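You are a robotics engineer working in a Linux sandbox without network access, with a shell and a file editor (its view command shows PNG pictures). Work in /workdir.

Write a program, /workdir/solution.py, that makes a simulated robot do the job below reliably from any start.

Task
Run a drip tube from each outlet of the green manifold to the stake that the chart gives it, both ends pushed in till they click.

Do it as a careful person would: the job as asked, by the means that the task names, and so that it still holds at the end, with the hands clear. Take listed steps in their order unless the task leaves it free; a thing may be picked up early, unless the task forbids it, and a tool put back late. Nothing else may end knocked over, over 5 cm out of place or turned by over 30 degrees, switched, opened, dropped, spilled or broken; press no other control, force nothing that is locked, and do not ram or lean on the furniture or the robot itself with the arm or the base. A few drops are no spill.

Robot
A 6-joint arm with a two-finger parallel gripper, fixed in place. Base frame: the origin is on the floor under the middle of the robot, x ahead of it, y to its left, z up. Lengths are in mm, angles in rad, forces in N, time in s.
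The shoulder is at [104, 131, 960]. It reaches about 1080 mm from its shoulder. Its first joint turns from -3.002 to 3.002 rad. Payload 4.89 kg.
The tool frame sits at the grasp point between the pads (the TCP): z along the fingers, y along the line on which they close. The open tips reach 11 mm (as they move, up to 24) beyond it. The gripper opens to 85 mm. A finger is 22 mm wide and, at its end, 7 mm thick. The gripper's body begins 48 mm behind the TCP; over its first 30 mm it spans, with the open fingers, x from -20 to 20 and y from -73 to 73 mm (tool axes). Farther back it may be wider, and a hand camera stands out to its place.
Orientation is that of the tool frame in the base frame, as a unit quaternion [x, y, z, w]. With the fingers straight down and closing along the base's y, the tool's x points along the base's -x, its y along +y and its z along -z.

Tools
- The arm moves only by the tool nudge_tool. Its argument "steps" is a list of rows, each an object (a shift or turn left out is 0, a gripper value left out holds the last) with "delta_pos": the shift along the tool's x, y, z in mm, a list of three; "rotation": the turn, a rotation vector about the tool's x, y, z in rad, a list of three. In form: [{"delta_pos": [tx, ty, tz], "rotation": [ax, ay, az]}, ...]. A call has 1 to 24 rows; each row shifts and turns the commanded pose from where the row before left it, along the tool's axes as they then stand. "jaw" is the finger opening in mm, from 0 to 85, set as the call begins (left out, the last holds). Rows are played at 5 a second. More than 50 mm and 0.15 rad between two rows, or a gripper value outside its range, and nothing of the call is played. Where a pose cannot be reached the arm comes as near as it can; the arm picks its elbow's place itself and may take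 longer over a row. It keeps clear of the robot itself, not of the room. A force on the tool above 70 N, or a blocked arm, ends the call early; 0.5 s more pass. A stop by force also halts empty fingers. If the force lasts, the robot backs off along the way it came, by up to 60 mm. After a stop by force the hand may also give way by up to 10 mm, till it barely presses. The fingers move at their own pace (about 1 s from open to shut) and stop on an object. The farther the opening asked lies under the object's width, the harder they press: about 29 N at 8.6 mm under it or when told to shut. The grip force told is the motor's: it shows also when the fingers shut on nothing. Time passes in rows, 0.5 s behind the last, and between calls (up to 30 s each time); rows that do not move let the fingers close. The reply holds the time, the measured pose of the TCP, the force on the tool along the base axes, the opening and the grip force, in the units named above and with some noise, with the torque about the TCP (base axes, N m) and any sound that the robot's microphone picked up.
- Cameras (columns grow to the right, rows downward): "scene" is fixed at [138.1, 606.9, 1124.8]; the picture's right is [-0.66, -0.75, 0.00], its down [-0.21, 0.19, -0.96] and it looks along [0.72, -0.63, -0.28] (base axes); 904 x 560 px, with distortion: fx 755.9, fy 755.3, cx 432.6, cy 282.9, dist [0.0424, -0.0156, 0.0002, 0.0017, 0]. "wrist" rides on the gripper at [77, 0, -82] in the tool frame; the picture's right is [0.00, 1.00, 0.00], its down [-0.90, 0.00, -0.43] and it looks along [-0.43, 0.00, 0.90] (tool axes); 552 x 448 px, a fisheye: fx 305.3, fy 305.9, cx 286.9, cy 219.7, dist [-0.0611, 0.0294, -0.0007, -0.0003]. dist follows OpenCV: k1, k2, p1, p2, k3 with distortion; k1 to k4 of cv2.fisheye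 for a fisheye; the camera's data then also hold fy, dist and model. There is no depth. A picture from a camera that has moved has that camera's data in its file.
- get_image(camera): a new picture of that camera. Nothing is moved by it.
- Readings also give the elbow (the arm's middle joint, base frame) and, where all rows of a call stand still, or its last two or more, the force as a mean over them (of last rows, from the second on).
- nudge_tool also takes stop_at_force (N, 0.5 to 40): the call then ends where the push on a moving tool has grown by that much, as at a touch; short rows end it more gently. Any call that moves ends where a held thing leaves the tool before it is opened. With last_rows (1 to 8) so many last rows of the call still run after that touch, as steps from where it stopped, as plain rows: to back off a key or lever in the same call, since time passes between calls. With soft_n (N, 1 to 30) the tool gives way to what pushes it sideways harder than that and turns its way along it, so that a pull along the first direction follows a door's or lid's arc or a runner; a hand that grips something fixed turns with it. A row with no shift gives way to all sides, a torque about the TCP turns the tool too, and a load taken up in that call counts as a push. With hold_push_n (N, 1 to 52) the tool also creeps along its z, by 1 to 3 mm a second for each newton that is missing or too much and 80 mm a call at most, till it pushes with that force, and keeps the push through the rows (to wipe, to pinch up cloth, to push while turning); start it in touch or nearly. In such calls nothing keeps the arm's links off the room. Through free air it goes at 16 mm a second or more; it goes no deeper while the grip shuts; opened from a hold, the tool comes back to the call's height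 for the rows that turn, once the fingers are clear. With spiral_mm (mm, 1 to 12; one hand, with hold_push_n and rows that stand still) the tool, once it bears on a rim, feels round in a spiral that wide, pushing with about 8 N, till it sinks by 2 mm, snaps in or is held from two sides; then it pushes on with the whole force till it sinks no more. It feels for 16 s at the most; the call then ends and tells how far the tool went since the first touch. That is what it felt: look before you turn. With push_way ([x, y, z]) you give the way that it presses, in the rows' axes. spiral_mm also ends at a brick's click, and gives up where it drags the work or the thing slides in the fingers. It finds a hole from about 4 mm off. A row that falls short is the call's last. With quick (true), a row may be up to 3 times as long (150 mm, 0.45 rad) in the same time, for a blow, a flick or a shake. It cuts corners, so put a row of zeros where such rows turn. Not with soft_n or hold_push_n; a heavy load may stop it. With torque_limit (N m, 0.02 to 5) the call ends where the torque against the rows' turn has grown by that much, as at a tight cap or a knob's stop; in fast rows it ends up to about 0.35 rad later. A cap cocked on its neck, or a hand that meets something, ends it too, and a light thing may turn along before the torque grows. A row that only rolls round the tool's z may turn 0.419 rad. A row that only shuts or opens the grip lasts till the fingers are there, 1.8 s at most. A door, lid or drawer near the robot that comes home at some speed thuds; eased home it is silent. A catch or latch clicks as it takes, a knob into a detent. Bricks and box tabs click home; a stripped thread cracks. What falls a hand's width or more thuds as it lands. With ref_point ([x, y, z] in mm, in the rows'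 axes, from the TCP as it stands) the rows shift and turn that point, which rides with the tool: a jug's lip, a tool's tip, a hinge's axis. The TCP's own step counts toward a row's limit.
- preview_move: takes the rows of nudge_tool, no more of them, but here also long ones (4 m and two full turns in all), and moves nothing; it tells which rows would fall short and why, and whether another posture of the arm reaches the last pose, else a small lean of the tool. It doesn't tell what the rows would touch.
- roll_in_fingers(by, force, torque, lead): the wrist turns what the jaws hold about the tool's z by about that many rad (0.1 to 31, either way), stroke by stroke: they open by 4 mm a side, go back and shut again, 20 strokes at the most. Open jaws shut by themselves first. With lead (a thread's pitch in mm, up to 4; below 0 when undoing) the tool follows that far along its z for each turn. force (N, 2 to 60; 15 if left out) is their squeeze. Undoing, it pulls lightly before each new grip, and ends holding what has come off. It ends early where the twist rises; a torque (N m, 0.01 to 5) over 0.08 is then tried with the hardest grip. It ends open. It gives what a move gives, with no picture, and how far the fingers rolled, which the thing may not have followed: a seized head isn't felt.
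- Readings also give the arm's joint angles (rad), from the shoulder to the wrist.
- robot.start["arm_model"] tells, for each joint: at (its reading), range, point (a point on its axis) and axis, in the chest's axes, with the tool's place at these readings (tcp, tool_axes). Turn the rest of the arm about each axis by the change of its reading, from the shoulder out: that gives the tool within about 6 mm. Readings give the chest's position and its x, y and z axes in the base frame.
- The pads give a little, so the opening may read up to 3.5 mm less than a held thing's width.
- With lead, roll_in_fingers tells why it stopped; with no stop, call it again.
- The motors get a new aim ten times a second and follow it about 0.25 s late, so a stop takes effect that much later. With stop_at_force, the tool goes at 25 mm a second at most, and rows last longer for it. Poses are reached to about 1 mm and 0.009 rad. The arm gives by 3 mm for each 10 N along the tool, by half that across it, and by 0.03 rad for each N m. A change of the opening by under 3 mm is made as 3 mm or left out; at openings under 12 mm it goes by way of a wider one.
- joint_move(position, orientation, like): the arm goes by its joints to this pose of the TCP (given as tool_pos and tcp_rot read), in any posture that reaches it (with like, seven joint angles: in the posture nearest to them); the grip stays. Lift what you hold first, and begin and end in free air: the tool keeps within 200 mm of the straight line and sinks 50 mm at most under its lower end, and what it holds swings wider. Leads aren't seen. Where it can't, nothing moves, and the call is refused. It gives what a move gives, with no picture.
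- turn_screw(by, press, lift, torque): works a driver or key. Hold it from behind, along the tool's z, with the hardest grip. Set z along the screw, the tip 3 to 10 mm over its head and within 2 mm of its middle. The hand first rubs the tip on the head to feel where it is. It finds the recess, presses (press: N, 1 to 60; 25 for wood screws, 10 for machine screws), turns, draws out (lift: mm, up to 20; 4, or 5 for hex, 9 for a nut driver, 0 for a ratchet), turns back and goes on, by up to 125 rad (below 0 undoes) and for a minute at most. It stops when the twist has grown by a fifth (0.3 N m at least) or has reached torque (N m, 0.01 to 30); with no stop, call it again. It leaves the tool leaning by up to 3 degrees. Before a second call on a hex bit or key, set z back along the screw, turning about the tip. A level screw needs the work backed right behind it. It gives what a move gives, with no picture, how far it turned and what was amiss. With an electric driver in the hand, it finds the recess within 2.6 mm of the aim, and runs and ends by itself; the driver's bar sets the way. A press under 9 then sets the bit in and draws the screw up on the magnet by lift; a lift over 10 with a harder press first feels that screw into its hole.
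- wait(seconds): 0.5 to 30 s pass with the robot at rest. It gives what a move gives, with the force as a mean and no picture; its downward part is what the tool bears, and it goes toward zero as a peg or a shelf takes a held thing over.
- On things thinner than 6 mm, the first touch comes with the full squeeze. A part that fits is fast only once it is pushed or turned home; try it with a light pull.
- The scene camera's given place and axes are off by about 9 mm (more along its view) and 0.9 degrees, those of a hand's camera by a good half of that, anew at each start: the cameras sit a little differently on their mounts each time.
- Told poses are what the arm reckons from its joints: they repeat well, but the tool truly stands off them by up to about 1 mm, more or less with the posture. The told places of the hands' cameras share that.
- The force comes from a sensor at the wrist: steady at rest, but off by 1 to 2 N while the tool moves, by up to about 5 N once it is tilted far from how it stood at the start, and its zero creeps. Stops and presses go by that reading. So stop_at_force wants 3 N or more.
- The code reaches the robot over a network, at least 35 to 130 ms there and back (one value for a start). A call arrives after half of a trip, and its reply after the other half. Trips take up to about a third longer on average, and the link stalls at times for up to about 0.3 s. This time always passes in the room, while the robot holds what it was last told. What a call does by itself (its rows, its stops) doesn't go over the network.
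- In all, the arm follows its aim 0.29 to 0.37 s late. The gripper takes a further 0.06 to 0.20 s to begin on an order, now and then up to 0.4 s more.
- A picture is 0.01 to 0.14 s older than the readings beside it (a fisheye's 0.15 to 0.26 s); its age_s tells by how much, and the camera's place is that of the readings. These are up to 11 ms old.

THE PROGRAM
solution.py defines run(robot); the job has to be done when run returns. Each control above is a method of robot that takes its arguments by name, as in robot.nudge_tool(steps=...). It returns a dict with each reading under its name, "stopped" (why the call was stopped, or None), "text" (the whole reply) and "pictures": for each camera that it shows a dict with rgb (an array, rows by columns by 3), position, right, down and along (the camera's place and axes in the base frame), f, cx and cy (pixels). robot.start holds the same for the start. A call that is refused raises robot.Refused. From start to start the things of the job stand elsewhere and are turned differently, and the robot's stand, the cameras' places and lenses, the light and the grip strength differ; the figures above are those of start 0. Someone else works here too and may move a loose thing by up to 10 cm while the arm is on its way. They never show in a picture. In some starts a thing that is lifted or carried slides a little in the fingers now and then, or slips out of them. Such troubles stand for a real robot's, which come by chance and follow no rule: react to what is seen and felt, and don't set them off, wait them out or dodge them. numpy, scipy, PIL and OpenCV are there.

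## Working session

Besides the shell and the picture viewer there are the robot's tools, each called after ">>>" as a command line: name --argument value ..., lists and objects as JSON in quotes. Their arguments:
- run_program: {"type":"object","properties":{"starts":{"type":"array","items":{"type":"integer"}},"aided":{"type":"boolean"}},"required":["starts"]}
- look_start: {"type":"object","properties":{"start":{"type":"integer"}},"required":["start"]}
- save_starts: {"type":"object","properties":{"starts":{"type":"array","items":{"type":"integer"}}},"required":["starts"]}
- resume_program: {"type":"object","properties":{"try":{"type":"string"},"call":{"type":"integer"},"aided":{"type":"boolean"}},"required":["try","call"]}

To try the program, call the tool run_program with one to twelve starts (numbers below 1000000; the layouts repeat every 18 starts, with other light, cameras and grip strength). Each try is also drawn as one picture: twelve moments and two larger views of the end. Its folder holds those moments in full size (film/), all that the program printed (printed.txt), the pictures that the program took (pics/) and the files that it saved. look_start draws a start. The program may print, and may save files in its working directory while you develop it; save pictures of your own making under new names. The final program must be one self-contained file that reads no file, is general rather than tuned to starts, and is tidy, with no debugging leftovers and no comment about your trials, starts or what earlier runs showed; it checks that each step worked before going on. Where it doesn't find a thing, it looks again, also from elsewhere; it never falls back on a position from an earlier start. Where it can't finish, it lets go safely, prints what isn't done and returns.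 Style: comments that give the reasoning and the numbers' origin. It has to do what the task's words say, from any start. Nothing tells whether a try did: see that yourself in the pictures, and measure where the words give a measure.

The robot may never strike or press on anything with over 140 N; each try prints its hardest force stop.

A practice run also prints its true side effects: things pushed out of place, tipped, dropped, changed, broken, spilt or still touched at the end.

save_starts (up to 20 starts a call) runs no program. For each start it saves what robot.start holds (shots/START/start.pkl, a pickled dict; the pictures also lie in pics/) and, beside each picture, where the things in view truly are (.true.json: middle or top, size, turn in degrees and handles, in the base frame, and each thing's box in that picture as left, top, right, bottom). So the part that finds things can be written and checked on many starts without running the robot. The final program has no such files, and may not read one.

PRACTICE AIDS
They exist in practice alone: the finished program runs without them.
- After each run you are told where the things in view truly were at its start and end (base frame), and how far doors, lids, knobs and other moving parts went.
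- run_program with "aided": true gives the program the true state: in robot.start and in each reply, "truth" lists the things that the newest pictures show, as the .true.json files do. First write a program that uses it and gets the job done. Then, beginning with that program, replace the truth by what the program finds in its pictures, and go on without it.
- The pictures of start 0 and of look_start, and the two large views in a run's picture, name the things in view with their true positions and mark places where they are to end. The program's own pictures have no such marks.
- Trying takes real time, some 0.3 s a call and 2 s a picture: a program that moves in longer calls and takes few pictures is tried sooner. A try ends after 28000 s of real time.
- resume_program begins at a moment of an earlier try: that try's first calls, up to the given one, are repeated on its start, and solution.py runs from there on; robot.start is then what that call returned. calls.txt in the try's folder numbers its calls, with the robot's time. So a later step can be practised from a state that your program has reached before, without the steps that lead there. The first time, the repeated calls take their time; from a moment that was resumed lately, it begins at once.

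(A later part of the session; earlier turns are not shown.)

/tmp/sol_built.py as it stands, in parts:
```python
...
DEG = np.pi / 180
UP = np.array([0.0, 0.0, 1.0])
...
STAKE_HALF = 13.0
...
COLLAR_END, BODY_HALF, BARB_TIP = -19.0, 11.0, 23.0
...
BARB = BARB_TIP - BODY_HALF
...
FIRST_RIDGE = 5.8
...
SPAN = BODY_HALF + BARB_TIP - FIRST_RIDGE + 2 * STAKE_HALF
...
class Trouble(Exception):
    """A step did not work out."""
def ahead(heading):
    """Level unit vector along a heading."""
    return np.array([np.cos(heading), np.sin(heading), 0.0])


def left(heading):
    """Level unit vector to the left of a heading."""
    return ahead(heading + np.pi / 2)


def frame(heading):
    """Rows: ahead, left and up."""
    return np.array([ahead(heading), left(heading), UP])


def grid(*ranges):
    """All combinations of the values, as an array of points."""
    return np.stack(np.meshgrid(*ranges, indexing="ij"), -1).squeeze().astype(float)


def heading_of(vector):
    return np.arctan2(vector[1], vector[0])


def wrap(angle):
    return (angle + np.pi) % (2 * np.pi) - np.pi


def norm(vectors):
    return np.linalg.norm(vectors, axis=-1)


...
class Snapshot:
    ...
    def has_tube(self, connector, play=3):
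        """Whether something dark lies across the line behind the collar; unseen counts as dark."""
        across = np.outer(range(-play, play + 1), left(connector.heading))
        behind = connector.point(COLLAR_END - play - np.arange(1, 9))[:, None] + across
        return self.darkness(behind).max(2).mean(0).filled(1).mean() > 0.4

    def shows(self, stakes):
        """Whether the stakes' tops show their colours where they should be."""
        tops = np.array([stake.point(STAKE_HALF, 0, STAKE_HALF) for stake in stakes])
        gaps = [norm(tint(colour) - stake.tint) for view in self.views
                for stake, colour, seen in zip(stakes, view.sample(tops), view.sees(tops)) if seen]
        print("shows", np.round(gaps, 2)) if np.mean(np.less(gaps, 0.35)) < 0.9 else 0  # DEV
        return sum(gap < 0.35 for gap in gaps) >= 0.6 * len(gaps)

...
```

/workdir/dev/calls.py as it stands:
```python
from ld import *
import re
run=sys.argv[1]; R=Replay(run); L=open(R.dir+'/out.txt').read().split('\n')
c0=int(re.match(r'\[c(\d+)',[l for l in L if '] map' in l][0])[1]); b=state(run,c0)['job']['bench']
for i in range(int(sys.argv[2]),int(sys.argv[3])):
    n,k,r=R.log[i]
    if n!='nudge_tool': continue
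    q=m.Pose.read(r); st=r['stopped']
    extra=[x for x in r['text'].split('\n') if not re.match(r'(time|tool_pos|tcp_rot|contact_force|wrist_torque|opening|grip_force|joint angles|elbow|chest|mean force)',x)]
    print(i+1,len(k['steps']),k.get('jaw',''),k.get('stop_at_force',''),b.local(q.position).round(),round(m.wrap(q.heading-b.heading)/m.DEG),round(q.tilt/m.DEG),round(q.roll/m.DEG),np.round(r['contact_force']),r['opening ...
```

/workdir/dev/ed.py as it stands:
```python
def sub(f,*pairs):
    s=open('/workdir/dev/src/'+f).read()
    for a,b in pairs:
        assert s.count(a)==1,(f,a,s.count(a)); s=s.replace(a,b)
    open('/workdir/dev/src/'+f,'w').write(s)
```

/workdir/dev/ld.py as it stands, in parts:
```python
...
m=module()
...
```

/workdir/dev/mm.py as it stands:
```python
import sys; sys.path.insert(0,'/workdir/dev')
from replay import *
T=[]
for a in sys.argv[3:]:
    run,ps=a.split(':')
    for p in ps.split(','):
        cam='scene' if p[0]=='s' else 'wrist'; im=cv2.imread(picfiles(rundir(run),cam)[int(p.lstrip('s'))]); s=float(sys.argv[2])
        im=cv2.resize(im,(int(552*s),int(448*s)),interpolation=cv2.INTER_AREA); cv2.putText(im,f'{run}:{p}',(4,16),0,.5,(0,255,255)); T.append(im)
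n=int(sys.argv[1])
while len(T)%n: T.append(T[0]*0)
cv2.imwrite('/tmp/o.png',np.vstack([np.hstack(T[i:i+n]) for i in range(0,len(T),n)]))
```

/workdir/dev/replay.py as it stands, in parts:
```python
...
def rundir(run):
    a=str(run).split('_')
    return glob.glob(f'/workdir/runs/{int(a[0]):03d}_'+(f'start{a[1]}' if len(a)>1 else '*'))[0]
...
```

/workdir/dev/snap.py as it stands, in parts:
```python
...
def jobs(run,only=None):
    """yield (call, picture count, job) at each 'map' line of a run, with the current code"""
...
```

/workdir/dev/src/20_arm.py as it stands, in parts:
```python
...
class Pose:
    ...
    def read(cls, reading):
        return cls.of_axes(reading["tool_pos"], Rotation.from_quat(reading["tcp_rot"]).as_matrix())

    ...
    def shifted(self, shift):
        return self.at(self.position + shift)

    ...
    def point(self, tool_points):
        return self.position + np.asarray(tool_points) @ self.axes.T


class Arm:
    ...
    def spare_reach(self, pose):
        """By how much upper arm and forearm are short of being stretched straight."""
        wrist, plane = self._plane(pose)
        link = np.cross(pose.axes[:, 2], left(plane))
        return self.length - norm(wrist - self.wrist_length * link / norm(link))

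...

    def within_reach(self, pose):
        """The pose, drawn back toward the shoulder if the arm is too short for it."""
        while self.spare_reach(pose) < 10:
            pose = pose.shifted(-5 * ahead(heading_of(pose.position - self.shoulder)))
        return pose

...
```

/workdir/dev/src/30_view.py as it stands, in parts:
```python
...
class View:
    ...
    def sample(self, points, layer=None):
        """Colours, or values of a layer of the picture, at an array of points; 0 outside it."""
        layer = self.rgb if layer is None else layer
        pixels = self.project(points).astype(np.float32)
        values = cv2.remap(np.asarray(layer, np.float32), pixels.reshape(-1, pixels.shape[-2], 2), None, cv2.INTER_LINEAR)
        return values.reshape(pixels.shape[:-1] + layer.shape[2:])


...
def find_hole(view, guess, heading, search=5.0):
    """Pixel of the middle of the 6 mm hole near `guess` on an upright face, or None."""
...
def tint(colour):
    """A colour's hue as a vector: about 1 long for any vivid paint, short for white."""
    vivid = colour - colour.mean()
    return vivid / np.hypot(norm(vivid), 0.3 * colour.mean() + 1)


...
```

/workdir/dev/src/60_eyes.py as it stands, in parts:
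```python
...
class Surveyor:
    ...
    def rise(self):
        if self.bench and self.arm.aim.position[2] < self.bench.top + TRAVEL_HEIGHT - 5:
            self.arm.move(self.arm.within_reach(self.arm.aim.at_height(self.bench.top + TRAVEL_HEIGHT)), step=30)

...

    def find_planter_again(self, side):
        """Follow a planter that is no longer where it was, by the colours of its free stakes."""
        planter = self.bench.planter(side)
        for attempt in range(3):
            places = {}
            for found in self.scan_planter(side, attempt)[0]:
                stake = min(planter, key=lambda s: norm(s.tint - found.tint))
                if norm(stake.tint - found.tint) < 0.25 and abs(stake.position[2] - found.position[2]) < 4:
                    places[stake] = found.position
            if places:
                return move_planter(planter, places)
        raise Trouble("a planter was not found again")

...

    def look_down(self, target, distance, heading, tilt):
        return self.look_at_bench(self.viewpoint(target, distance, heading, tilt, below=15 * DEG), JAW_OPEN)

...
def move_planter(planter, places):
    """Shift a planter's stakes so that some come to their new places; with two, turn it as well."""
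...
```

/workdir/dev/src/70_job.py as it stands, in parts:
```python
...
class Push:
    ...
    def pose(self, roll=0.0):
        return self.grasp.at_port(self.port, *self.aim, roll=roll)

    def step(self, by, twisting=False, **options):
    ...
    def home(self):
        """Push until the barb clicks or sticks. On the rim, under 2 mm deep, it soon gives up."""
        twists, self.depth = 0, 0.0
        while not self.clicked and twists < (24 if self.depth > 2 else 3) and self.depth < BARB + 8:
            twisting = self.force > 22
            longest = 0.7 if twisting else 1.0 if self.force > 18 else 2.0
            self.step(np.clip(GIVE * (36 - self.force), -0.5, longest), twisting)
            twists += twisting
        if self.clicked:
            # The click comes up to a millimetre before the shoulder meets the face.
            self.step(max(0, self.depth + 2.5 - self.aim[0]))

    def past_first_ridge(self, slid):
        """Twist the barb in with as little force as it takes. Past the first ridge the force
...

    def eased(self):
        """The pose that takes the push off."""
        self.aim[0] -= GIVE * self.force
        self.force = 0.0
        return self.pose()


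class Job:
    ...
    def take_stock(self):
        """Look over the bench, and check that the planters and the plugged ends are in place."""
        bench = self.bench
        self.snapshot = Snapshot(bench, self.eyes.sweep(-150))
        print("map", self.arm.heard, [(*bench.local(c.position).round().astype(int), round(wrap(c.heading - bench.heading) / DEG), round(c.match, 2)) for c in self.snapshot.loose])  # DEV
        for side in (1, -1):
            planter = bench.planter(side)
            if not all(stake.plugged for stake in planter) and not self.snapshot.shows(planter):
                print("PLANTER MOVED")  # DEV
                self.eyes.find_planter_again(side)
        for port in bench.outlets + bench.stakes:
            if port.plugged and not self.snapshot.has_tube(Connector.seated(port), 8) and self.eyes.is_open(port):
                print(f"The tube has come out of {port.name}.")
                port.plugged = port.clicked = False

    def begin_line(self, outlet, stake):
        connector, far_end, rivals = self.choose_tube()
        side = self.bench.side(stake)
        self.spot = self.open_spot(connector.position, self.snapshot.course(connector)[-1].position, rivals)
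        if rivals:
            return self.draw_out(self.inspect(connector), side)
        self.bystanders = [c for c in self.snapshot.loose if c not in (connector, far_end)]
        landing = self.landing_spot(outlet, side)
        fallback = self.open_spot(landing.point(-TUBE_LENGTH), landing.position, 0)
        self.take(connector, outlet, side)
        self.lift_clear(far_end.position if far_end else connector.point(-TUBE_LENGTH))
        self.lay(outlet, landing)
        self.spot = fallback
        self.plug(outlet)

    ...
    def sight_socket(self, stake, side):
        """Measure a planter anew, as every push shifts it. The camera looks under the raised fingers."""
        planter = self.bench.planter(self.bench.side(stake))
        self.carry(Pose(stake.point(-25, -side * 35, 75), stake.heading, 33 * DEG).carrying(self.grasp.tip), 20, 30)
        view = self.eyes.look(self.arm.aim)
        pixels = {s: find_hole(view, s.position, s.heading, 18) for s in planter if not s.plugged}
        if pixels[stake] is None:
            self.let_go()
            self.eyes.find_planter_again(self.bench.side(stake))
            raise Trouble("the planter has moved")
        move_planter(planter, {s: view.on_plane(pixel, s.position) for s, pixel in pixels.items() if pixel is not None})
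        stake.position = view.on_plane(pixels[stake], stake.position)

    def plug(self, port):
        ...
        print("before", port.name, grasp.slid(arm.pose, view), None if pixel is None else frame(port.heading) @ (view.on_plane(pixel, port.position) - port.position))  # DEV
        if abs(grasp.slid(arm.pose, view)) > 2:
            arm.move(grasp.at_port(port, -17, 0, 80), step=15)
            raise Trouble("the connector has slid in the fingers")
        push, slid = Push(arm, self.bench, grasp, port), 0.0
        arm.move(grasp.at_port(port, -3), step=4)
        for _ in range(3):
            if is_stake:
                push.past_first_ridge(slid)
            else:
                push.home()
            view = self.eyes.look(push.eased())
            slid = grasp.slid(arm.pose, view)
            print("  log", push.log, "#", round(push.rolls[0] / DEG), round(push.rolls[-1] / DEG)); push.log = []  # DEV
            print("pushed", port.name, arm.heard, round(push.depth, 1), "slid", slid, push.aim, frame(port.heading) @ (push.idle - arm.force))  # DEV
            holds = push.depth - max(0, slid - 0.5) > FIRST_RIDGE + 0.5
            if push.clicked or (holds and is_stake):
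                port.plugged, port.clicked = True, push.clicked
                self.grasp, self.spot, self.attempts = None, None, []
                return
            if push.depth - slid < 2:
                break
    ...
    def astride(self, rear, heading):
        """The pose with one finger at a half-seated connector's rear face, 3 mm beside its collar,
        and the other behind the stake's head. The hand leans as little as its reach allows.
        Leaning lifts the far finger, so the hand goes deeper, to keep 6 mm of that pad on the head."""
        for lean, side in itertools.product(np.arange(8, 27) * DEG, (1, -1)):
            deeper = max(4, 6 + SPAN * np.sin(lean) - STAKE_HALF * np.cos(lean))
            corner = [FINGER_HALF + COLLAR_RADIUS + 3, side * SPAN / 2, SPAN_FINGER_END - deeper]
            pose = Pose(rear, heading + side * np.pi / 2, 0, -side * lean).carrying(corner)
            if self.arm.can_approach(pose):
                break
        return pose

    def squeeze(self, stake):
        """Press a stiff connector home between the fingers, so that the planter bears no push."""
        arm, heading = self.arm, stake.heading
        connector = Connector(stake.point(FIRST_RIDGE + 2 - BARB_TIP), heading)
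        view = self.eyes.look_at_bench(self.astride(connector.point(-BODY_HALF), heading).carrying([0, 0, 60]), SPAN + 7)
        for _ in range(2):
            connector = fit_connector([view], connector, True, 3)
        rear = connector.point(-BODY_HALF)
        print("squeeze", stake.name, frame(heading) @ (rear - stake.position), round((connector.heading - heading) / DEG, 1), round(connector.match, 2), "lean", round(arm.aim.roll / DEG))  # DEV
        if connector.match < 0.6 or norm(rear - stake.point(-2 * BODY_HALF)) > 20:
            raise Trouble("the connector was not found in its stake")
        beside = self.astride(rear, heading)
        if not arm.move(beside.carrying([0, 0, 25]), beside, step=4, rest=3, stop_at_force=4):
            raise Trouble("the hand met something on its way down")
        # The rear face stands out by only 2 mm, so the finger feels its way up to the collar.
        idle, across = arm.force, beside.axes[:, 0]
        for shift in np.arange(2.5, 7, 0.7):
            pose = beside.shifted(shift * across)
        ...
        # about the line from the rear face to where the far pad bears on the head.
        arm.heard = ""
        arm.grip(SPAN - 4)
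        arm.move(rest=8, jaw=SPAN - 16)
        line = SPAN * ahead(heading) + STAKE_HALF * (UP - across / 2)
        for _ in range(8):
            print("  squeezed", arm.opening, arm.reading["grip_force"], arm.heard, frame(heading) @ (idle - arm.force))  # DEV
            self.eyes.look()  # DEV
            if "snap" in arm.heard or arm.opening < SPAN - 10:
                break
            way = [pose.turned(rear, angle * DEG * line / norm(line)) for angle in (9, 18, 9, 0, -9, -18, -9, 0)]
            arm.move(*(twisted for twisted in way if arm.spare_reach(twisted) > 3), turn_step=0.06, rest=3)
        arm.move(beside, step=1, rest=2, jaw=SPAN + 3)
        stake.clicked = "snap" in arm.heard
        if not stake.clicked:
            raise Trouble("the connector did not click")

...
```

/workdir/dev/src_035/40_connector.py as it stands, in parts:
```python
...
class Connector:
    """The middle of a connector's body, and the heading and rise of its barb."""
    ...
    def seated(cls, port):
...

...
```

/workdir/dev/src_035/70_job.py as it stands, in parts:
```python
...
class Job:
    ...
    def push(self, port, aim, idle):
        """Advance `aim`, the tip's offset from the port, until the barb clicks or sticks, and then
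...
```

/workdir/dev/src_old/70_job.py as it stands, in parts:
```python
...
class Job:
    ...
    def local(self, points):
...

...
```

```bash
cd /workdir/dev; python3 calls.py 38_18 676 683 0; python3 calls.py 38_22 677 684 0; cat src/40_connector.py
```

```text
677 1   [ 19. 207. 165.] 83 0 -8 [-0.  1. -2.] 57.3 [ 0.1  1.   0.   0.6  1.8  1.6 -1.3] 
678 24 61.2  [ 22. 246. 181.] -97 0 8 [ 0.  1. -1.] 61.2 [0.2 1.1 0.  0.5 1.7 1.6 1.8] 
679 6 61.2  [ 22. 246. 181.] -97 0 8 [-0.  1. -1.] 61.2 [0.2 1.1 0.  0.5 1.7 1.6 1.8] 
681 24  4 [ 17. 258. 165.] -18 1 1 [ 0.  1. -1.] 61.2 [0.2 1.3 0.  0.  1.4 1.6 0.5] 
682 11 22.0  [-164.  340.  262.] 0 6 0 [ 0.  0. -1.] 21.9 [0.3 0.6 0.  1.1 1.9 1.6 0.3] 
678 3   [ 13. 215. 151.] 89 0 -8 [ 0. -0. -1.] 57.7 [ 0.1  1.1  0.   0.6  1.8  1.6 -1.4] 
679 1   [ 13. 215. 165.] 89 0 -8 [ 1.  0. -1.] 57.7 [ 0.1  1.1  0.   0.5  1.8  1.6 -1.4] 
680 24 61.2  [  8. 226. 169.] 36 0 -4 [ 0. -0.  0.] 61.7 [ 0.2  1.3  0.   0.1  1.4  1.6 -0.5] 
682 24  4 [  7. 227. 166.] 25 1 -3 [ 1.  0. -1.] 61.7 [ 0.2  1.3  0.   0.1  1.4  1.6 -0.3] 
683 11 22.0  [-164.  339.  263.] 0 6 0 [ 0. -0. -0.] 22.3 [0.3 0.7 0.  1.  1.8 1.6 0.3] 
# ---------------------------------------------------------------------------- connectors

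class BenchView(View):
    """A picture of the bench with two layers: `grey`, about 1 on connectors, and `dark`,
    about 1 on tubes. Both are 0 on the wood, whose colour is taken at the given points."""

    def __init__(self, picture, mount, bench_points, clear):
        super().__init__(picture, mount)
        colours = self.sample(bench_points).reshape(-1, 3)
        wood = np.median(colours[colours[:, 0] > 1.1 * colours[:, 2] + 10], 0)
        red, _, blue = np.moveaxis(self.rgb.astype(np.float32), -1, 0)
        # Blue in excess of the wood's share stays 0 in shadows; grey has some 0.4 of the wood's red.
        self.grey = (blue - red * wood[2] / wood[0]) / (0.4 * wood[0])
        self.dark = np.clip((0.6 - self.rgb.max(2) / wood[0]) / 0.3, 0, 1).astype(np.float32)
        self.clear = clear

    def sees(self, points):
        """Whether points are in the picture, beside the hand, and near enough to show a tube."""
        return (self.sample(points, self.clear) > 0.99) & (norm(points - self.position) < 540)


def beside_hand(view, pose):
    """A layer for all pictures of the hand camera: 0 where the hand hides the room, else 1."""
    rays = view.rays(grid(*map(np.arange, view.rgb.shape[:2]))[..., ::-1]) @ pose.axes
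    eye = (view.position - pose.position) @ pose.axes
    hit = eye + rays * (FINGER_HALF - eye[0]) / np.minimum(rays[..., :1], -1e-3)
    span = np.interp(FINGER_END + 3 - hit[..., 2], HAND[:, 0], 1.1 * HAND[:, 3], left=-1)
    in_circle = rays @ (view.axes[:, 2] @ pose.axes) > np.cos(54 * DEG)
    return ((np.abs(hit[..., 1]) > span) & in_circle).astype(np.float32)


class Connector:
    """The middle of a connector's body, and the heading and rise of its barb."""

    radius, behind = BODY_RADIUS, 0.0

    def __init__(self, position, heading, pitch=0.0, match=0.0):
        self.position, self.heading, self.pitch, self.match = np.array(position, float), heading, pitch, match
        self.axis = np.cos(pitch) * ahead(heading) + np.sin(pitch) * UP

    @classmethod
    def seated(cls, port):
        return cls(port.point(-BODY_HALF), port.heading)

    def laid_on(self, top):
        return Connector([*self.position[:2], top + BODY_RADIUS], self.heading, 0.0, self.match)

    def point(self, along):
        return self.position + np.multiply.outer(along, self.axis)

    def distance(self, points):
        """Roughly how far points are from its surface."""
        along = np.clip((points - self.position) @ self.axis, COLLAR_END, BARB_TIP)
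        return norm(points - self.point(along)) - np.where(np.abs(along) < BODY_HALF, BODY_RADIUS, COLLAR_RADIUS)

    def outline(self, eye, rays):
        """How far inside the connector's silhouette each ray passes (below 0: outside)."""
        side = np.cross(rays, self.axis)
        sine, cosine = norm(side), rays @ self.axis
        offset = self.position - eye
        aside = np.abs(side @ offset) / sine
        along = (cosine * (rays @ offset) - offset @ self.axis) / sine ** 2
        parts = []
        for back, front, radius in ((COLLAR_END, 0, COLLAR_RADIUS), (-BODY_HALF, BODY_HALF, BODY_RADIUS),
                                    (0, BARB_TIP, BARB_RADIUS)):
            bulge = np.abs(cosine) * np.sqrt(np.maximum(radius ** 2 - aside ** 2, 0))
            parts.append(np.minimum(radius - aside, np.minimum(along - back, front - along) * sine + bulge))
        return np.max(parts, 0)


class Stretch(Connector):
    """A bit of tube that the hand may take instead of the connector, which is `behind` mm
    ahead of it; below 0, the stretch is faced the other way."""

    radius = TUBE_RADIUS

    def __init__(self, front, rear, behind):
        super().__init__((front + rear) / 2, heading_of(front - rear), np.arcsin((front - rear)[2] / norm(front - rear)))
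        self.behind = behind


def fit_connector(views, guess, lying, up_to=np.inf):
    """Fit the silhouette to the views' grey layers. `lying` holds height and pitch at the
    guess; what lies beyond `up_to` along its axis is left out. The result's `match` is the
    mean correlation."""
    patches = []
    for view in views:
        middle = view.project(guess.position)
        size = 34 * view.focal[0] / norm(guess.position - view.position)
        columns, rows = (np.arange(max(0, int(m - size)), min(limit, int(m + size)))
                         for m, limit in zip(middle, view.grey.shape[::-1]))
        if not view.sees(guess.position[None])[0]:
            continue
        pixels = np.stack(np.meshgrid(columns, rows), -1)
        rays, along = view.rays(pixels), (view.on_plane(pixels, guess.position) - guess.position) @ guess.axis
        near = (guess.outline(view.position, rays) > -6) & (along < up_to)
        patches.append((view.position, rays[near], view.grey[np.ix_(rows, columns)][near], 34 / size))
    if not patches:
        return Connector(guess.position, guess.heading, guess.pitch)

    def placed(x):
        x = np.r_[x, 0, 0]
        return Connector(guess.position + x[[0, 1, 3]], guess.heading + x[2] / 20, guess.pitch + x[4] / 20)

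    def errors(x, blur):
        misses = []
        for eye, rays, grey, pixel in patches:
            model = np.tanh(placed(x).outline(eye, rays) / max(blur, 1.2 * pixel))
            model, grey = model - model.mean(), grey - grey.mean()
            misses.append(model / (norm(model) + 1e-6) - grey / (norm(grey) + 1e-6))
        return misses

    x = np.zeros(3 if lying else 5)
    for blur in (3.0, 0.0):
        x = least_squares(lambda x: np.concatenate(errors(x, blur)), x, method="lm", ftol=1e-4, max_nfev=120).x
    connector = placed(x)
    connector.match = np.mean([1 - miss @ miss / 2 for miss in errors(x, 0.0)])
    return connector


def spot_connectors(views, points, possible):
    """Connectors that the first view shows over a grid of points (1 mm apart, at the height of
    a lying one's axis). The other views tell at which of the `possible` heights they are."""
    view = views[0]
    grey = view.sample(points, view.grey)
    blob = (cv2.GaussianBlur(grey, (0, 0), 3.5) - cv2.GaussianBlur(grey, (0, 0), 12)) * view.sees(points)
    found = []
    for peak in np.argwhere((blob > 0.2) & (blob == cv2.dilate(blob, disc(5)))):
        centre = points[tuple(peak)]
        others = sorted((v for v in views[1:] if v.sees(centre[None])[0]), key=lambda v: norm(v.position - centre))[:2]
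        if not others:
            continue
        heights = np.arange(-170, 110, 2.0)
        ray = centre + np.outer(heights, view.position - centre) / (view.position - centre)[2]
        agreement = np.min([ndimage.uniform_filter1d(v.sample(ray, v.grey), 7) for v in others], 0)
        centre = ray[np.argmax(np.minimum(agreement, 0.7) * possible(ray) - np.abs(heights) / 600)]
        spokes = centre + np.array([np.outer(np.arange(-18, 19), ahead(h * DEG)) for h in range(0, 180, 10)])
        heading = 10 * DEG * np.minimum(view.sample(spokes, view.grey), 0.6).sum(1).argmax()
        fits = [fit_connector([view], Connector(centre, h), True) for h in (heading, heading + np.pi)]
        # The barb is thinner than the collar, and the tube leaves from the collar.
        best = max(fits, key=lambda c: c.match + 0.08 * view.sample(c.point(COLLAR_END - np.arange(2, 10)), view.dark).mean())
        if best.match > 0.55:
            found.append(fit_connector([view] + others, best, False))
    return found
```

```bash
cd /workdir/dev; sed -n 55,137p src/30_view.py; cat snap.py; python3 mm.py 3 1 38_18:158,153,154
```

```text
def is_green(rgb):
    """The manifold's paint, about (40, 85, 55). Leaves have less blue than red."""
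    r, g, b = np.moveaxis(np.asarray(rgb, np.float32), -1, 0)
    return (g > 1.35 * r + 3) & (g > 1.08 * b) & (b > 0.85 * r)


def find_outlet_row(view):
    """The outlets from left to right, or None: an evenly spaced, level row of white marks on
    green, with more marks (the numbers) above it. The nominal pitch gives their distance."""
    rgb = cv2.GaussianBlur(view.rgb, (0, 0), 0.7)
    green = is_green(rgb)
    solid = cv2.morphologyEx(green.astype(np.uint8), cv2.MORPH_CLOSE, disc(7))
    labels, count = ndimage.label(cv2.morphologyEx(solid, cv2.MORPH_OPEN, disc(3)))
    best, row = 0.12, None
    for label in 1 + np.flatnonzero(np.bincount(labels.ravel(), minlength=count + 1)[1:] > 400):
        hull = cv2.convexHull(np.argwhere(labels == label)[:, ::-1].astype(np.int32))
        patch = cv2.fillConvexPoly(np.zeros_like(solid), hull, 1) > 0
        white = patch & (rgb.min(2) > 1.2 * np.median(rgb[patch & green, 1]))
        marks, found = ndimage.label(white, np.ones((3, 3)))
        share = np.bincount(marks.ravel(), minlength=found + 1)[1:] / patch.sum()
        kept = 1 + np.flatnonzero((share > 0.002) & (share < 0.05))
        if not LINES < len(kept) < 30:
            continue
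        pixels = np.array(ndimage.center_of_mass(white, marks, kept))[:, ::-1]
        if view.rays(pixels)[:, 2].max() > -0.1:
            continue
        level = view.on_plane(pixels, view.position - UP) - view.position
        for a, b in itertools.permutations(level, 2):
            pitch = norm(b - a) / (LINES - 1)
            gaps = norm(np.linspace(a, b, LINES)[:, None] - level) / pitch
            above = np.cross(b - a, level - a)[:, 2] / norm(b - a) / pitch
            if np.cross(b, a)[2] > 0 and gaps.min(1).max() < best and (above > 0.4).sum() >= 4:
                best = gaps.min(1).max()
                row = view.position + level[gaps.argmin(1)] * OUTLET_PITCH / pitch
    return row


def find_dark_dots(view):
    """Pixels that may be holes, best first: spots darker than all of a ring round them."""
    light = cv2.GaussianBlur(view.rgb.max(2).astype(np.float32), (0, 0), 0.6)
    radii = np.array([2.5, 3.3, 4.3, 5.6, 7.3, 9.5])
    scores = []
    for radius in radii:
        shifts = radius * np.array([ahead(a)[:2] * [1, 0.85] for a in np.arange(12) * 30 * DEG])
        ring = np.min([cv2.warpAffine(light, np.c_[np.eye(2), s], light.shape[::-1]) for s in shifts], 0)
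        scores.append((ring - cv2.GaussianBlur(light, (0, 0), radius / 5)) / (ring + 30))
    score = np.max(scores, 0)
    peaks = np.argwhere((score > 0.3) & (score == cv2.dilate(score, disc(5))))
    return sorted((p[::-1].astype(float) for p in peaks), key=lambda p: -score[int(p[1]), int(p[0])])


def find_hole(view, guess, heading, search=5.0):
    """Pixel of the middle of the 6 mm hole near `guess` on an upright face, or None."""
    cell = 0.25
    x, y = np.meshgrid(*[np.arange(-search - 8, search + 8.1, cell)] * 2)
    face = view.sample(guess + x[..., None] * left(heading) + y[..., None] * UP).max(-1)
    r = np.hypot(*np.mgrid[-26:27, -26:27]) * cell

    def mean_over(image, where):
        return cv2.filter2D(image, -1, (where / where.sum()).astype(np.float32))

    rim = (r > 4.3) & (r < 6)
    dark, light = mean_over(face, r < 2), mean_over(face, rim)
    uneven = np.sqrt(np.maximum(mean_over(face * face, rim) - light ** 2, 0))
    score = np.where(np.hypot(x, y) <= search, (light - dark - 1.5 * uneven) / (light + 20), 0)
    peak = np.unravel_index(score.argmax(), score.shape)
    if score[peak] < 0.3:
        return None
    darkness = np.clip((0.6 - (face - dark[peak]) / (light[peak] - dark[peak])) / 0.4, 0, 1)
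    cx, cy = x[peak], y[peak]
    for _ in range(3):
        weight = darkness * (np.hypot(x - cx, y - cy) < 4.5)
        cx, cy = np.average(x, weights=weight), np.average(y, weights=weight)
    return view.project(guess + cx * left(heading) + cy * UP)


def faces(view, port):
    """Whether a hole is near enough and seen squarely enough (within 60 degrees) to be measured."""
    sight = port.position - view.position
    return norm(sight) < 340 and sight @ ahead(port.heading) > 0.5 * norm(sight)

from ld import *
import re,copy,time,cv2
def jobs(run,only=None):
    """yield (call, picture count, job) at each 'map' line of a run, with the current code"""
    d=rundir(run); L=open(d+'/out.txt').read().split('\n')
    c0=int(re.match(r'\[c(\d+)',[l for l in L if '] map' in l][0])[1])
    st=state(run,c0); R=Replay(run); j=m.Job(R); j.bench=j.eyes.bench=b=st['job']['bench']; j.lines=st['job']['lines']; j.eyes.mount=mount=st['mount']
    files=picfiles(d,'wrist'); reads=[R.start]+[r for n,k,r in R.log if n=='get_image' and k['camera']=='wrist']
    allr=[R.start]+[r for n,k,r in R.log if 'wrist' in r['pictures']]; idx=[[i for i,a in enumerate(allr) if a is r][0] for r in reads]
    wood=b.place(m.grid(range(-290,-40,10),range(-550,550,10),0))
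    def view(p):
        pic=load(files[idx[p]])
        if j.eyes.clear is None: j.eyes.clear=m.beside_hand(m.View(pic,mount),m.Pose.read([R.log[i-1][2] for i,e in enumerate(R.log) if e[2] is reads[p]][0]))
        return m.BenchView(pic,mount,wood,j.eyes.clear)
    j.view=view; k=-1
    for l in L:
        for port in b.outlets+b.stakes:
            if '] pushed '+port.name in l: port.plugged=True; port.clicked='snap' in l
            if 'come out of '+port.name in l: port.plugged=port.clicked=False
        if '] map' in l:
            k+=1; c,p=map(int,re.match(r'\[c(\d+) p(\d+)',l).groups())
            if only is None or only(k,c,j):
                j.snapshot=m.Snapshot(b,[view(q) for q in range(p-4,p+1)]); yield c,p,j
def loc(j,c): return c and (*j.bench.local(c.position).round().astype(int),round(m.wrap(c.heading-j.bench.heading)/m.DEG))
def ortho(j,scale=1.5):
    b=j.bench; P=b.place(m.grid(np.arange(110,-380,-1/scale),np.arange(500,-500,-1/scale),2.5)); V=j.snapshot.views
    w=np.array([v.sees(P)*1e3-m.norm(P-v.position) for v in V]).argmax(0)
    im=np.take_along_axis(np.array([v.sample(P) for v in V]),w[None,...,None],0)[0].astype(np.uint8)[...,::-1].copy()
    px=lambda p:tuple(((np.array([500,110])-b.local(p)[[1,0]])*scale).round().astype(int).tolist())
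    return im,px
```

View /tmp/o.png

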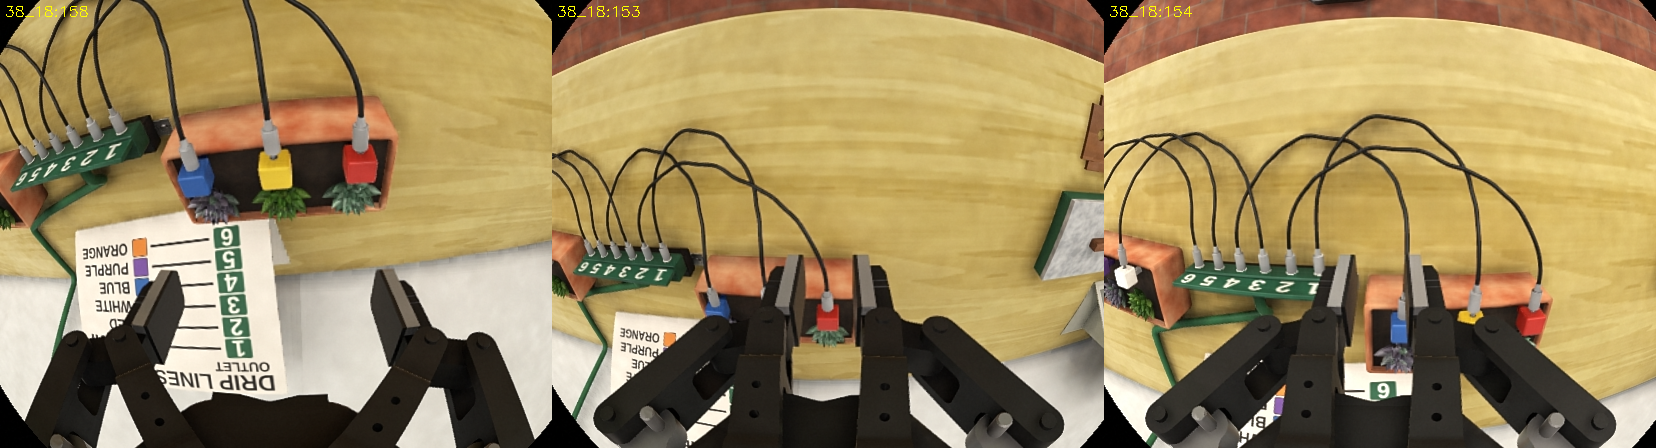

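```bash
cd /workdir/dev; sed -n 1,54p src/30_view.py; sed -n 175,236p src/30_view.py
```

```text
# ---------------------------------------------------------------------------- pictures

class View:
    """A picture with its camera. `mount` corrects the told pose: a shift and a rotation
    vector, both in the camera's axes."""

    def __init__(self, picture, mount=np.zeros(6)):
        self.picture = picture
        self.rgb = picture["rgb"]
        u, _, vt = np.linalg.svd(np.array([picture["right"], picture["down"], picture["along"]]).T)
        self.position = picture["position"] + u @ vt @ mount[:3]
        self.axes = u @ vt @ Rotation.from_rotvec(mount[3:]).as_matrix()
        self.focal = np.array([picture["f"], picture.get("fy", picture["f"])])
        self.centre = np.array([picture["cx"], picture["cy"]])
        self.dist = np.array(picture.get("dist", np.zeros(5)), float)
        self.fisheye = picture.get("model") == "fisheye"

    def project(self, points):
        q = (np.asarray(points, float) - self.position) @ self.axes
        r = np.hypot(q[..., 0], q[..., 1]) + 1e-9
        if self.fisheye:
            t, terms = np.arctan2(r, q[..., 2]), self.dist[:4]
        else:
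            t, terms = r / np.maximum(q[..., 2], 1e-3), self.dist[[0, 1, 4]]
        bent = t * np.polyval([*terms[::-1], 1], t * t)
        return q[..., :2] * (bent / r)[..., None] * self.focal + self.centre

    def rays(self, pixels):
        pixels = np.asarray(pixels, float)
        undistort = cv2.fisheye.undistortPoints if self.fisheye else cv2.undistortPoints
        flat = undistort(((pixels - self.centre) / self.focal).reshape(-1, 1, 2), np.eye(3), self.dist)[:, 0]
        rays = np.c_[flat, np.ones(len(flat))] @ self.axes.T
        return (rays / norm(rays)[:, None]).reshape(pixels.shape[:-1] + (3,))

    def on_plane(self, pixels, point, normal=UP):
        rays = self.rays(pixels)
        return self.position + rays * ((point - self.position) @ normal / (rays @ normal))[..., None]

    def sample(self, points, layer=None):
        """Colours, or values of a layer of the picture, at an array of points; 0 outside it."""
        layer = self.rgb if layer is None else layer
        pixels = self.project(points).astype(np.float32)
        values = cv2.remap(np.asarray(layer, np.float32), pixels.reshape(-1, pixels.shape[-2], 2), None, cv2.INTER_LINEAR)
        return values.reshape(pixels.shape[:-1] + layer.shape[2:])


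def triangulate(sightings):
    """The point nearest to the rays of (view, pixel) pairs."""
    across = [np.eye(3) - np.outer(ray, ray) for ray in (view.rays(pixel) for view, pixel in sightings)]
    return np.linalg.solve(sum(across), sum(a @ view.position for a, (view, _) in zip(across, sightings)))


def disc(radius):
    return cv2.getStructuringElement(cv2.MORPH_ELLIPSE, (2 * radius + 1,) * 2)
def find_stakes(views, middle, heading):
    """Sockets of the stakes: dots that agree in three views and sit in an evenly coloured face."""
    dots = [find_dark_dots(view)[:40] for view in views]
    stakes = []
    for i, j in itertools.combinations(range(len(views)), 2):
        for a, b in itertools.product(dots[i], dots[j]):
            point = triangulate([(views[i], a), (views[j], b)])
            offset = point - middle
            if (norm(views[i].project(point) - a) > 2 or not 20 < offset[2] < 120
                    or abs(offset @ ahead(heading)) > 180 or (abs(offset @ left(heading)) < 120 and offset[2] < 50)
                    or any(norm(point - stake.position) < 20 for stake in stakes)):
                continue
            sightings = [(view, find_hole(view, point, heading, 3)) for view in views]
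            sightings = [(view, pixel) for view, pixel in sightings if pixel is not None]
            if len(sightings) >= 2:
                stake = Port(triangulate(sightings), heading)
                rings = [face_colours(view, stake) for view, _ in sightings]
                even = [ring for ring in rings if norm(ring.std(0)) < 0.15 * norm(ring.mean(0))]
                if len(even) >= 2:
                    stake.tint = tint(np.mean(even, (0, 1)))
                    stakes.append(stake)
    return stakes


def face_colours(view, port):
    """Colours on a ring of 8 mm round a hole: outside its rim, inside a stake's face."""
    angles = np.arange(0, 360, 15)[:, None] * DEG
    return view.sample(port.position + 8 * (np.cos(angles) * left(port.heading) + np.sin(angles) * UP))


def tint(colour):
    """A colour's hue as a vector: about 1 long for any vivid paint, short for white."""
    vivid = colour - colour.mean()
    return vivid / np.hypot(norm(vivid), 0.3 * colour.mean() + 1)


def read_chart(view, middle, heading):
    """The swatches' tints for outlets 1 to 6, or None. The chart leans back behind the manifold.
    In each row, from the top, a line leads from the number to a swatch 0.8 rows past its end."""
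    slope = np.cos(25 * DEG) * UP + np.sin(25 * DEG) * ahead(heading)
    sheet = middle + 150 * ahead(heading) + grid(range(320, -80, -1), range(380, -380, -1)) @ [slope, left(heading)]
    rgb = cv2.GaussianBlur(view.sample(sheet), (0, 0), 2, sigmaY=0.7)
    light = rgb.max(2)
    ink = light < 0.8 * cv2.morphologyEx(light, cv2.MORPH_CLOSE, np.ones((11, 1)))
    labels, _ = ndimage.label(ink, np.ones((3, 3)))
    strokes = []
    for label, box in enumerate(ndimage.find_objects(labels), 1):
        y, x = (np.argwhere(labels[box] == label) + [box[0].start, box[1].start]).T
        if np.ptp(x) > 50:
            line = np.polyfit(x, y, 1)
            if np.std(y - np.polyval(line, x)) < 2.2:
                strokes.append([(end, np.polyval(line, end)) for end in (x.min(), x.max())])
    strokes = np.array(sorted(strokes, key=lambda stroke: stroke[1][1]))
    for (_, first), (_, last) in itertools.combinations(strokes, 2):
        pitch = norm(last - first) / (LINES - 1)
        gaps = norm(np.linspace(first, last, LINES)[:, None] - strokes[:, 1])
        if gaps.min(1).max() < 0.25 * pitch:
            starts, ends = strokes[gaps.argmin(1)].swapaxes(0, 1)
            spots = ends + 0.8 * pitch * (ends - starts) / norm(ends - starts)[:, None]
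            return np.array([tint(cv2.getRectSubPix(rgb, (7, 7), tuple(spot)).mean((0, 1))) for spot in spots])
    return None
```

```bash
cd /workdir/dev; cp -r src src_038; cat > /tmp/e3.py <<'EOF'
import sys; sys.path.insert(0,'/workdir/dev')
from ed import sub
def cut(f,a,b,new):
    s=open('/workdir/dev/src/'+f).read(); i=s.index(a); j=s.index(b,i); open('/workdir/dev/src/'+f,'w').write(s[:i]+new+s[j:])
sub('30_view.py',('''    vivid = colour - colour.mean()
    return vivid / np.hypot(norm(vivid), 0.3 * colour.mean() + 1)
''','''    grey = colour.mean(-1, keepdims=True)
    return (colour - grey) / np.hypot(norm(colour - grey)[..., None], 0.3 * grey + 1)


def find_heads(view, planter):
    """Where a planter's sockets are now, or None: the shift and turn that put a small patch of
    its own colour at each stake's head. Such a patch scores about 0.4."""
    heads = np.array([stake.point(STAKE_HALF) for stake in planter])
    middle = heads.mean(0)
    points = middle + grid(range(-240, 241), range(-240, 241), 0)
    tints = tint(view.sample(points))
    alike = [np.float32(norm(tints - stake.tint) < 0.25) for stake in planter]
    patches = [cv2.GaussianBlur(layer, (0, 0), 10) - cv2.GaussianBlur(layer, (0, 0), 22) for layer in alike]
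    best, places = 0.3, None
    for angle in np.arange(-30, 31) * DEG:
        turn = Rotation.from_rotvec(angle * UP)
        offsets = turn.apply(heads - middle).round().astype(int)
        score = np.mean([np.roll(patch, -offset[:2], (0, 1)) for patch, offset in zip(patches, offsets)], 0)
        if score.max() > best:
            best, moved = score.max(), points.reshape(-1, 3)[score.argmax()]
            places = {stake: moved + turn.apply(stake.position - middle) for stake in planter}
    print("heads", round(best, 2))  # DEV
    return places
'''))
cut('60_eyes.py','    def find_planter_again','    def look_down','''    def follow_planter(self, side):
        """Find where a planter stands now, looking from farther off if need be. Returns the view."""
        bench, planter = self.bench, self.bench.planter(side)
        middle = np.mean([stake.position for stake in planter], 0)
        self.rise()
        for distance, aside in ((250, 0), (330, 60), (330, -60)):
            view = self.look_down(middle + aside * left(bench.heading), distance, bench.heading, 25 * DEG)
            places = find_heads(view, planter)
            if places:
                move_planter(planter, places)
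                return view
        raise Trouble("a planter was not found again")

''')
sub('40_connector.py',('''(norm(points - self.position) < 540)
''','''(norm(points - self.position) < 540)

    def shows_open(self, port):
        """Whether a port's hole shows, with no grey connector before it."""
        grey = self.sample(Connector.seated(port).point(np.arange(-14, -7)), self.grey).mean()
        print("open?", port.name, round(grey, 2))  # DEV
        return grey < 0.4 and find_hole(self, port.position, port.heading, 8) is not None
'''))
cut('70_job.py','''        for side in (1, -1):
            planter = bench.planter(side)''','    def begin_line','''        doubtful = {port for port in bench.outlets + bench.stakes
                    if port.plugged and not self.snapshot.has_tube(Connector.seated(port), 8)}
        for side in (1, -1):
            if doubtful.intersection(bench.planter(side)) or not self.snapshot.shows(bench.planter(side)):
                print("PLANTER", side)  # DEV
                self.check_plugs(bench.planter(side), self.eyes.follow_planter(side))
        if doubtful.intersection(bench.outlets):
            self.check_plugs(bench.outlets, self.eyes.look_down(bench.middle, 250, bench.heading, 25 * DEG))

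    def check_plugs(self, ports, view):
        for port in ports:
            if port.plugged and view.shows_open(port):
                print(f"The tube has come out of {port.name}.")
                port.plugged = port.clicked = False

''')
sub('70_job.py',('self.eyes.find_planter_again(self.bench.side(stake))','self.eyes.follow_planter(self.bench.side(stake))'),
('''    def eased(self):''','''    def creep_home(self, slid):
        """Go on slowly, which takes the second ridge unless the planter slides away first. Twisting
        would make the planter creep, so it is kept for the last of the way."""
        while not self.clicked and FIRST_RIDGE < self.depth - slid < BARB + 2 and self.force < 25:
            self.step(1.0, self.depth - slid > BARB - 0.5, step=0.25)

    def eased(self):'''),
('''        if self.clicked:
            # The click comes up to a millimetre before the shoulder meets the face.
            self.step(max(0, self.depth + 2.5 - self.aim[0]))
''',''),
('''        """The pose that takes the push off."""
''','''        """End the push, and return the pose that takes the force off."""
        if self.clicked:
            # The click comes up to a millimetre before the shoulder meets the face.
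            self.step(max(0, self.depth + 2.5 - self.aim[0]))
'''),
('''                push.past_first_ridge(slid)
''','''                push.past_first_ridge(slid)
                # A planter that has slid holds less and less, so its free stakes are spared a second try.
                others = [stake for stake in self.bench.planter(self.bench.side(port)) if stake is not port]
                if all(s.plugged for s in others) or all(s.clicked for s in others if s.plugged):
                    push.creep_home(slid)
'''),
('''        for lean, side in itertools.product(np.arange(8, 27) * DEG, (1, -1)):
''','''        side = -np.sign(self.bench.local(rear)[1])
        for lean in np.arange(8, 27) * DEG:
'''),
('''        arm, heading = self.arm, stake.heading
        connector = Connector(stake.point(FIRST''','''        self.eyes.follow_planter(self.bench.side(stake))
        arm, heading = self.arm, stake.heading
        connector = Connector(stake.point(FIRST'''),
('''        if connector.match < 0.6 or norm(rear - stake.point(-2 * BODY_HALF)) > 20:''','''        if connector.match < 0.7 or norm(rear - stake.point(-25)) > 12 or abs(wrap(connector.heading - heading)) > 20 * DEG:'''),
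('''            if "snap" in arm.heard or arm.opening < SPAN - 10:''','''            if "snap" in arm.heard or arm.opening < SPAN - 10 or arm.reading["stopped"]:'''))
sub('20_arm.py',('''    def within_reach(self, pose):''','''    def within_reach(self, pose, spare=10):'''),('self.spare_reach(pose) < 10:','self.spare_reach(pose) < spare:'),
('pose.shifted(-5 * ahead(heading_of(pose.position - self.shoulder)))','pose.shifted(-ahead(heading_of(pose.position - self.shoulder)))'))
EOF
python3 /tmp/e3.py; python3 build.py; cat > t_heads.py <<'EOF'
from snap import *
import io,contextlib
for run in sys.argv[1:]:
    d=rundir(run); L=open(d+'/out.txt').read().split('\n'); seen=set()
    for c,p,j in jobs(run,lambda k,c,j:k==0): break
    for l in L:
        if 'is_open? the stake' in l:
            p=int(re.match(r'\[c\d+ p(\d+)',l)[1]); st=j.bench.stakes[int(l[-1])-1]
            if st in seen: continue
            seen.add(st); pl=copy.deepcopy(j.bench.planter(j.bench.side(st))); v=j.view(p); t=time.time(); o=io.StringIO()
            with contextlib.redirect_stdout(o):
                P=m.find_heads(v,pl)
                if P: m.move_planter(pl,P); r=[v.shows_open(s) for s in pl]
            print(run,p,re.findall(r'heads \S+',o.getvalue()),[x.split()[-1] for x in o.getvalue().split('\n') if 'open?' in x],P and [(s.name[-1],*(m.frame(s.heading)@(s.position-s0.position))[:2].round(1).tolist()) for s,s0 in zip(pl,j.bench.planter(j.bench.side(st)))],round(time.time()-t,1))
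EOF
python3 t_heads.py 38_18 38_19 38_24 38_23 38_22 35_19 35_20
```

```text
38_18 158 ['heads 0.47'] ['1.06', '1.04', '1.14'] [('1', -6.1, -4.3), ('2', -13.6, -3.9), ('4', 1.4, -4.7)] 0.1
38_18 159 ['heads 0.48'] ['1.09', '1.09', '1.19'] [('1', -6.0, -6.1), ('2', -12.3, -5.9), ('4', 0.2, -6.4)] 0.1
38_19 149 ['heads 0.48'] ['1.4', '1.24', '1.38'] [('1', 7.8, 2.1), ('2', 7.8, 2.1), ('4', 7.8, 2.1)] 0.1
38_19 162 ['heads 0.47'] ['1.43', '1.35', '1.35'] [('1', -5.8, -8.4), ('2', -10.8, -8.3), ('4', -0.8, -8.6)] 0.1
38_24 203 ['heads 0.49'] ['0.88', '0.94', '0.93'] [('1', -2.8, -7.6), ('2', -7.8, -7.5), ('4', 2.2, -7.8)] 0.1
38_24 204 ['heads 0.48'] ['0.97', '0.89', '0.93'] [('1', -3.1, -10.6), ('2', -8.2, -10.4), ('4', 1.9, -10.8)] 0.1
38_24 205 ['heads 0.48'] ['0.92', '0.86', '0.94'] [('1', -1.9, -7.1), ('2', -9.5, -6.8), ('4', 5.6, -7.5)] 0.1
38_23 191 ['heads 0.43'] ['-0.28', '0.03', '0.6'] [('3', -19.1, -89.7), ('5', 4.4, -93.6), ('6', 27.7, -97.5)] 0.1
38_23 192 ['heads 0.46'] ['0.96', '0.93', '0.86'] [('3', -16.3, -85.6), ('5', 6.0, -89.1), ('6', 28.2, -92.7)] 0.1
38_23 193 ['heads 0.46'] ['0.97', '1.0', '0.97'] [('3', -15.8, -83.7), ('5', 6.5, -87.2), ('6', 28.6, -90.7)] 0.1
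38_22 186 ['heads 0.46'] ['0.64', '0.67', '0.74'] [('3', -5.8, -9.4), ('5', 3.0, -10.0), ('6', 11.8, -10.5)] 0.1
38_22 187 ['heads 0.44'] ['0.72', '0.72', '0.68'] [('3', -5.6, -7.5), ('5', 3.2, -8.0), ('6', 12.0, -8.5)] 0.1
35_19 107 ['heads 0.43'] ['-0.3', '-0.19', '0.15'] [('3', 3.6, -1.7), ('5', 4.9, -1.7), ('6', 6.1, -1.7)] 0.1
35_20 201 ['heads 0.39'] ['0.94', '0.87', '0.04'] [('3', 27.3, -3.5), ('5', 36.1, -4.0), ('6', 44.8, -4.5)] 0.1
```

```bash
cd /workdir/dev; python3 - <<'EOF'
from ed import sub
sub('30_view.py',('''    its own colour at each stake's head. Such a patch scores about 0.4."""
    heads = np.array([stake.point(STAKE_HALF) for stake in planter])''','''    its own colour at each stake's head, whose upper part shows best. Such a patch scores about 0.45."""
    heads = np.array([stake.point(STAKE_HALF, 0, 4) for stake in planter])'''))
sub('60_eyes.py',('''        """Find where a planter stands now, looking from farther off if need be. Returns the view."""
        bench, planter = self.bench, self.bench.planter(side)
        middle = np.mean([stake.position for stake in planter], 0)
        self.rise()
        for distance, aside in ((250, 0), (330, 60), (330, -60)):
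            view''','''        """Find where a planter stands now, looking from elsewhere if need be. Returns a square view of it."""
        bench, planter = self.bench, self.bench.planter(side)
        self.rise()
        for distance, aside in ((250, 0), (300, 0), (330, 80), (330, -80), (250, 0)):
            middle = np.mean([stake.position for stake in planter], 0)
            view'''),('''                move_planter(planter, places)
                return view
''','''                move_planter(planter, places)
                if norm(np.mean(list(places.values()), 0) - middle) < 25:
                    return view
'''))
EOF
python3 build.py; python3 t_heads.py 38_18 38_19 35_19; grep -nE "planter|shows|Setback|draw|lift|put down" ../runs/038_start47/out.txt | sed -n '8,60p' | cut -c1-170
```

```text
38_18 158 ['heads 0.48'] ['1.09', '1.09', '1.19'] [('1', -9.1, -3.2), ('2', -16.6, -2.9), ('4', -1.6, -3.6)] 0.1
38_18 159 ['heads 0.48'] ['1.07', '1.1', '1.15'] [('1', -9.1, -4.2), ('2', -16.6, -3.9), ('4', -1.6, -4.6)] 0.1
38_19 149 ['heads 0.48'] ['1.38', '1.22', '1.39'] [('1', 4.4, 0.9), ('2', 4.4, 0.9), ('4', 4.4, 0.9)] 0.1
38_19 162 ['heads 0.47'] ['1.43', '1.42', '1.29'] [('1', -9.6, -7.1), ('2', -14.6, -7.0), ('4', -4.6, -7.3)] 0.1
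35_19 107 ['heads 0.44'] ['-0.34', '-0.13', '0.18'] [('3', -0.4, -1.3), ('5', 0.9, -1.3), ('6', 2.1, -1.3)] 0.1
52:[c323 p77 860s] draw 47 187 [-196.   65.    6.]
54:[c331 p78 878s] Setback on the line from outlet 2: the connector has to be moved into the open first.
55:[c331 p78 878s] put down [-170.   133.     6.5]
60:[c362 p86 978s] lift True 12.7 [-3.4 -0.3 -0.9] None
69:[c410 p97 1077s] planter [0.2+0.1j] 0.0
77:[c457 p107 1198s] Setback on the line from outlet 3: the fingers did not get hold of one thing alone.
82:[c481 p115 1263s] Setback on the line from outlet 3: the fingers did not get hold of one thing alone.
87:[c506 p123 1325s] Setback on the line from outlet 3: the fingers did not get hold of one thing alone.
91:[c523 p130 1368s] Setback on the line from outlet 3: the connector is no longer where it was seen.
96:[c548 p138 1450s] lift True 12.7 [-3.3  0.2 -0.6] None
105:[c593 p149 1542s] planter [ 0.3-0.1j -0.1+0.1j -0. +0.1j] -0.1
113:[c669 p159 1778s] lift True 12.7 [-3.2  0.2 -1.5] None
118:[c687 p161 1822s] Setback on the line from outlet 5: the connector did not go in.
119:[c687 p161 1822s] put down [-230.    40.     6.5]
123:[c707 p168 1880s] draw 72 0 [-222.   42.    6.]
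125:[c715 p169 1898s] put down [-230.   280.     6.5]
130:[c746 p177 1996s] lift True 12.7 [-2.6  0.9 -1.4] None
139:[c795 p188 2102s] put down [-189.   -383.87    6.5 ]
140:[c809 p192 2136s] planter [0.2+0.j  0.1+0.1j] 0.1
141:[c809 p192 2136s] Setback on the line from outlet 5: the planter has moved.
146:[c834 p201 2190s] planter [-0.2+0.1j -0.3+0.2j] -0.0
154:[c892 p211 2367s] lift True 12.7 [-1.8  0.4 -0.9] None
163:[c937 p222 2455s] planter [2.+0.1j] 0.0
```

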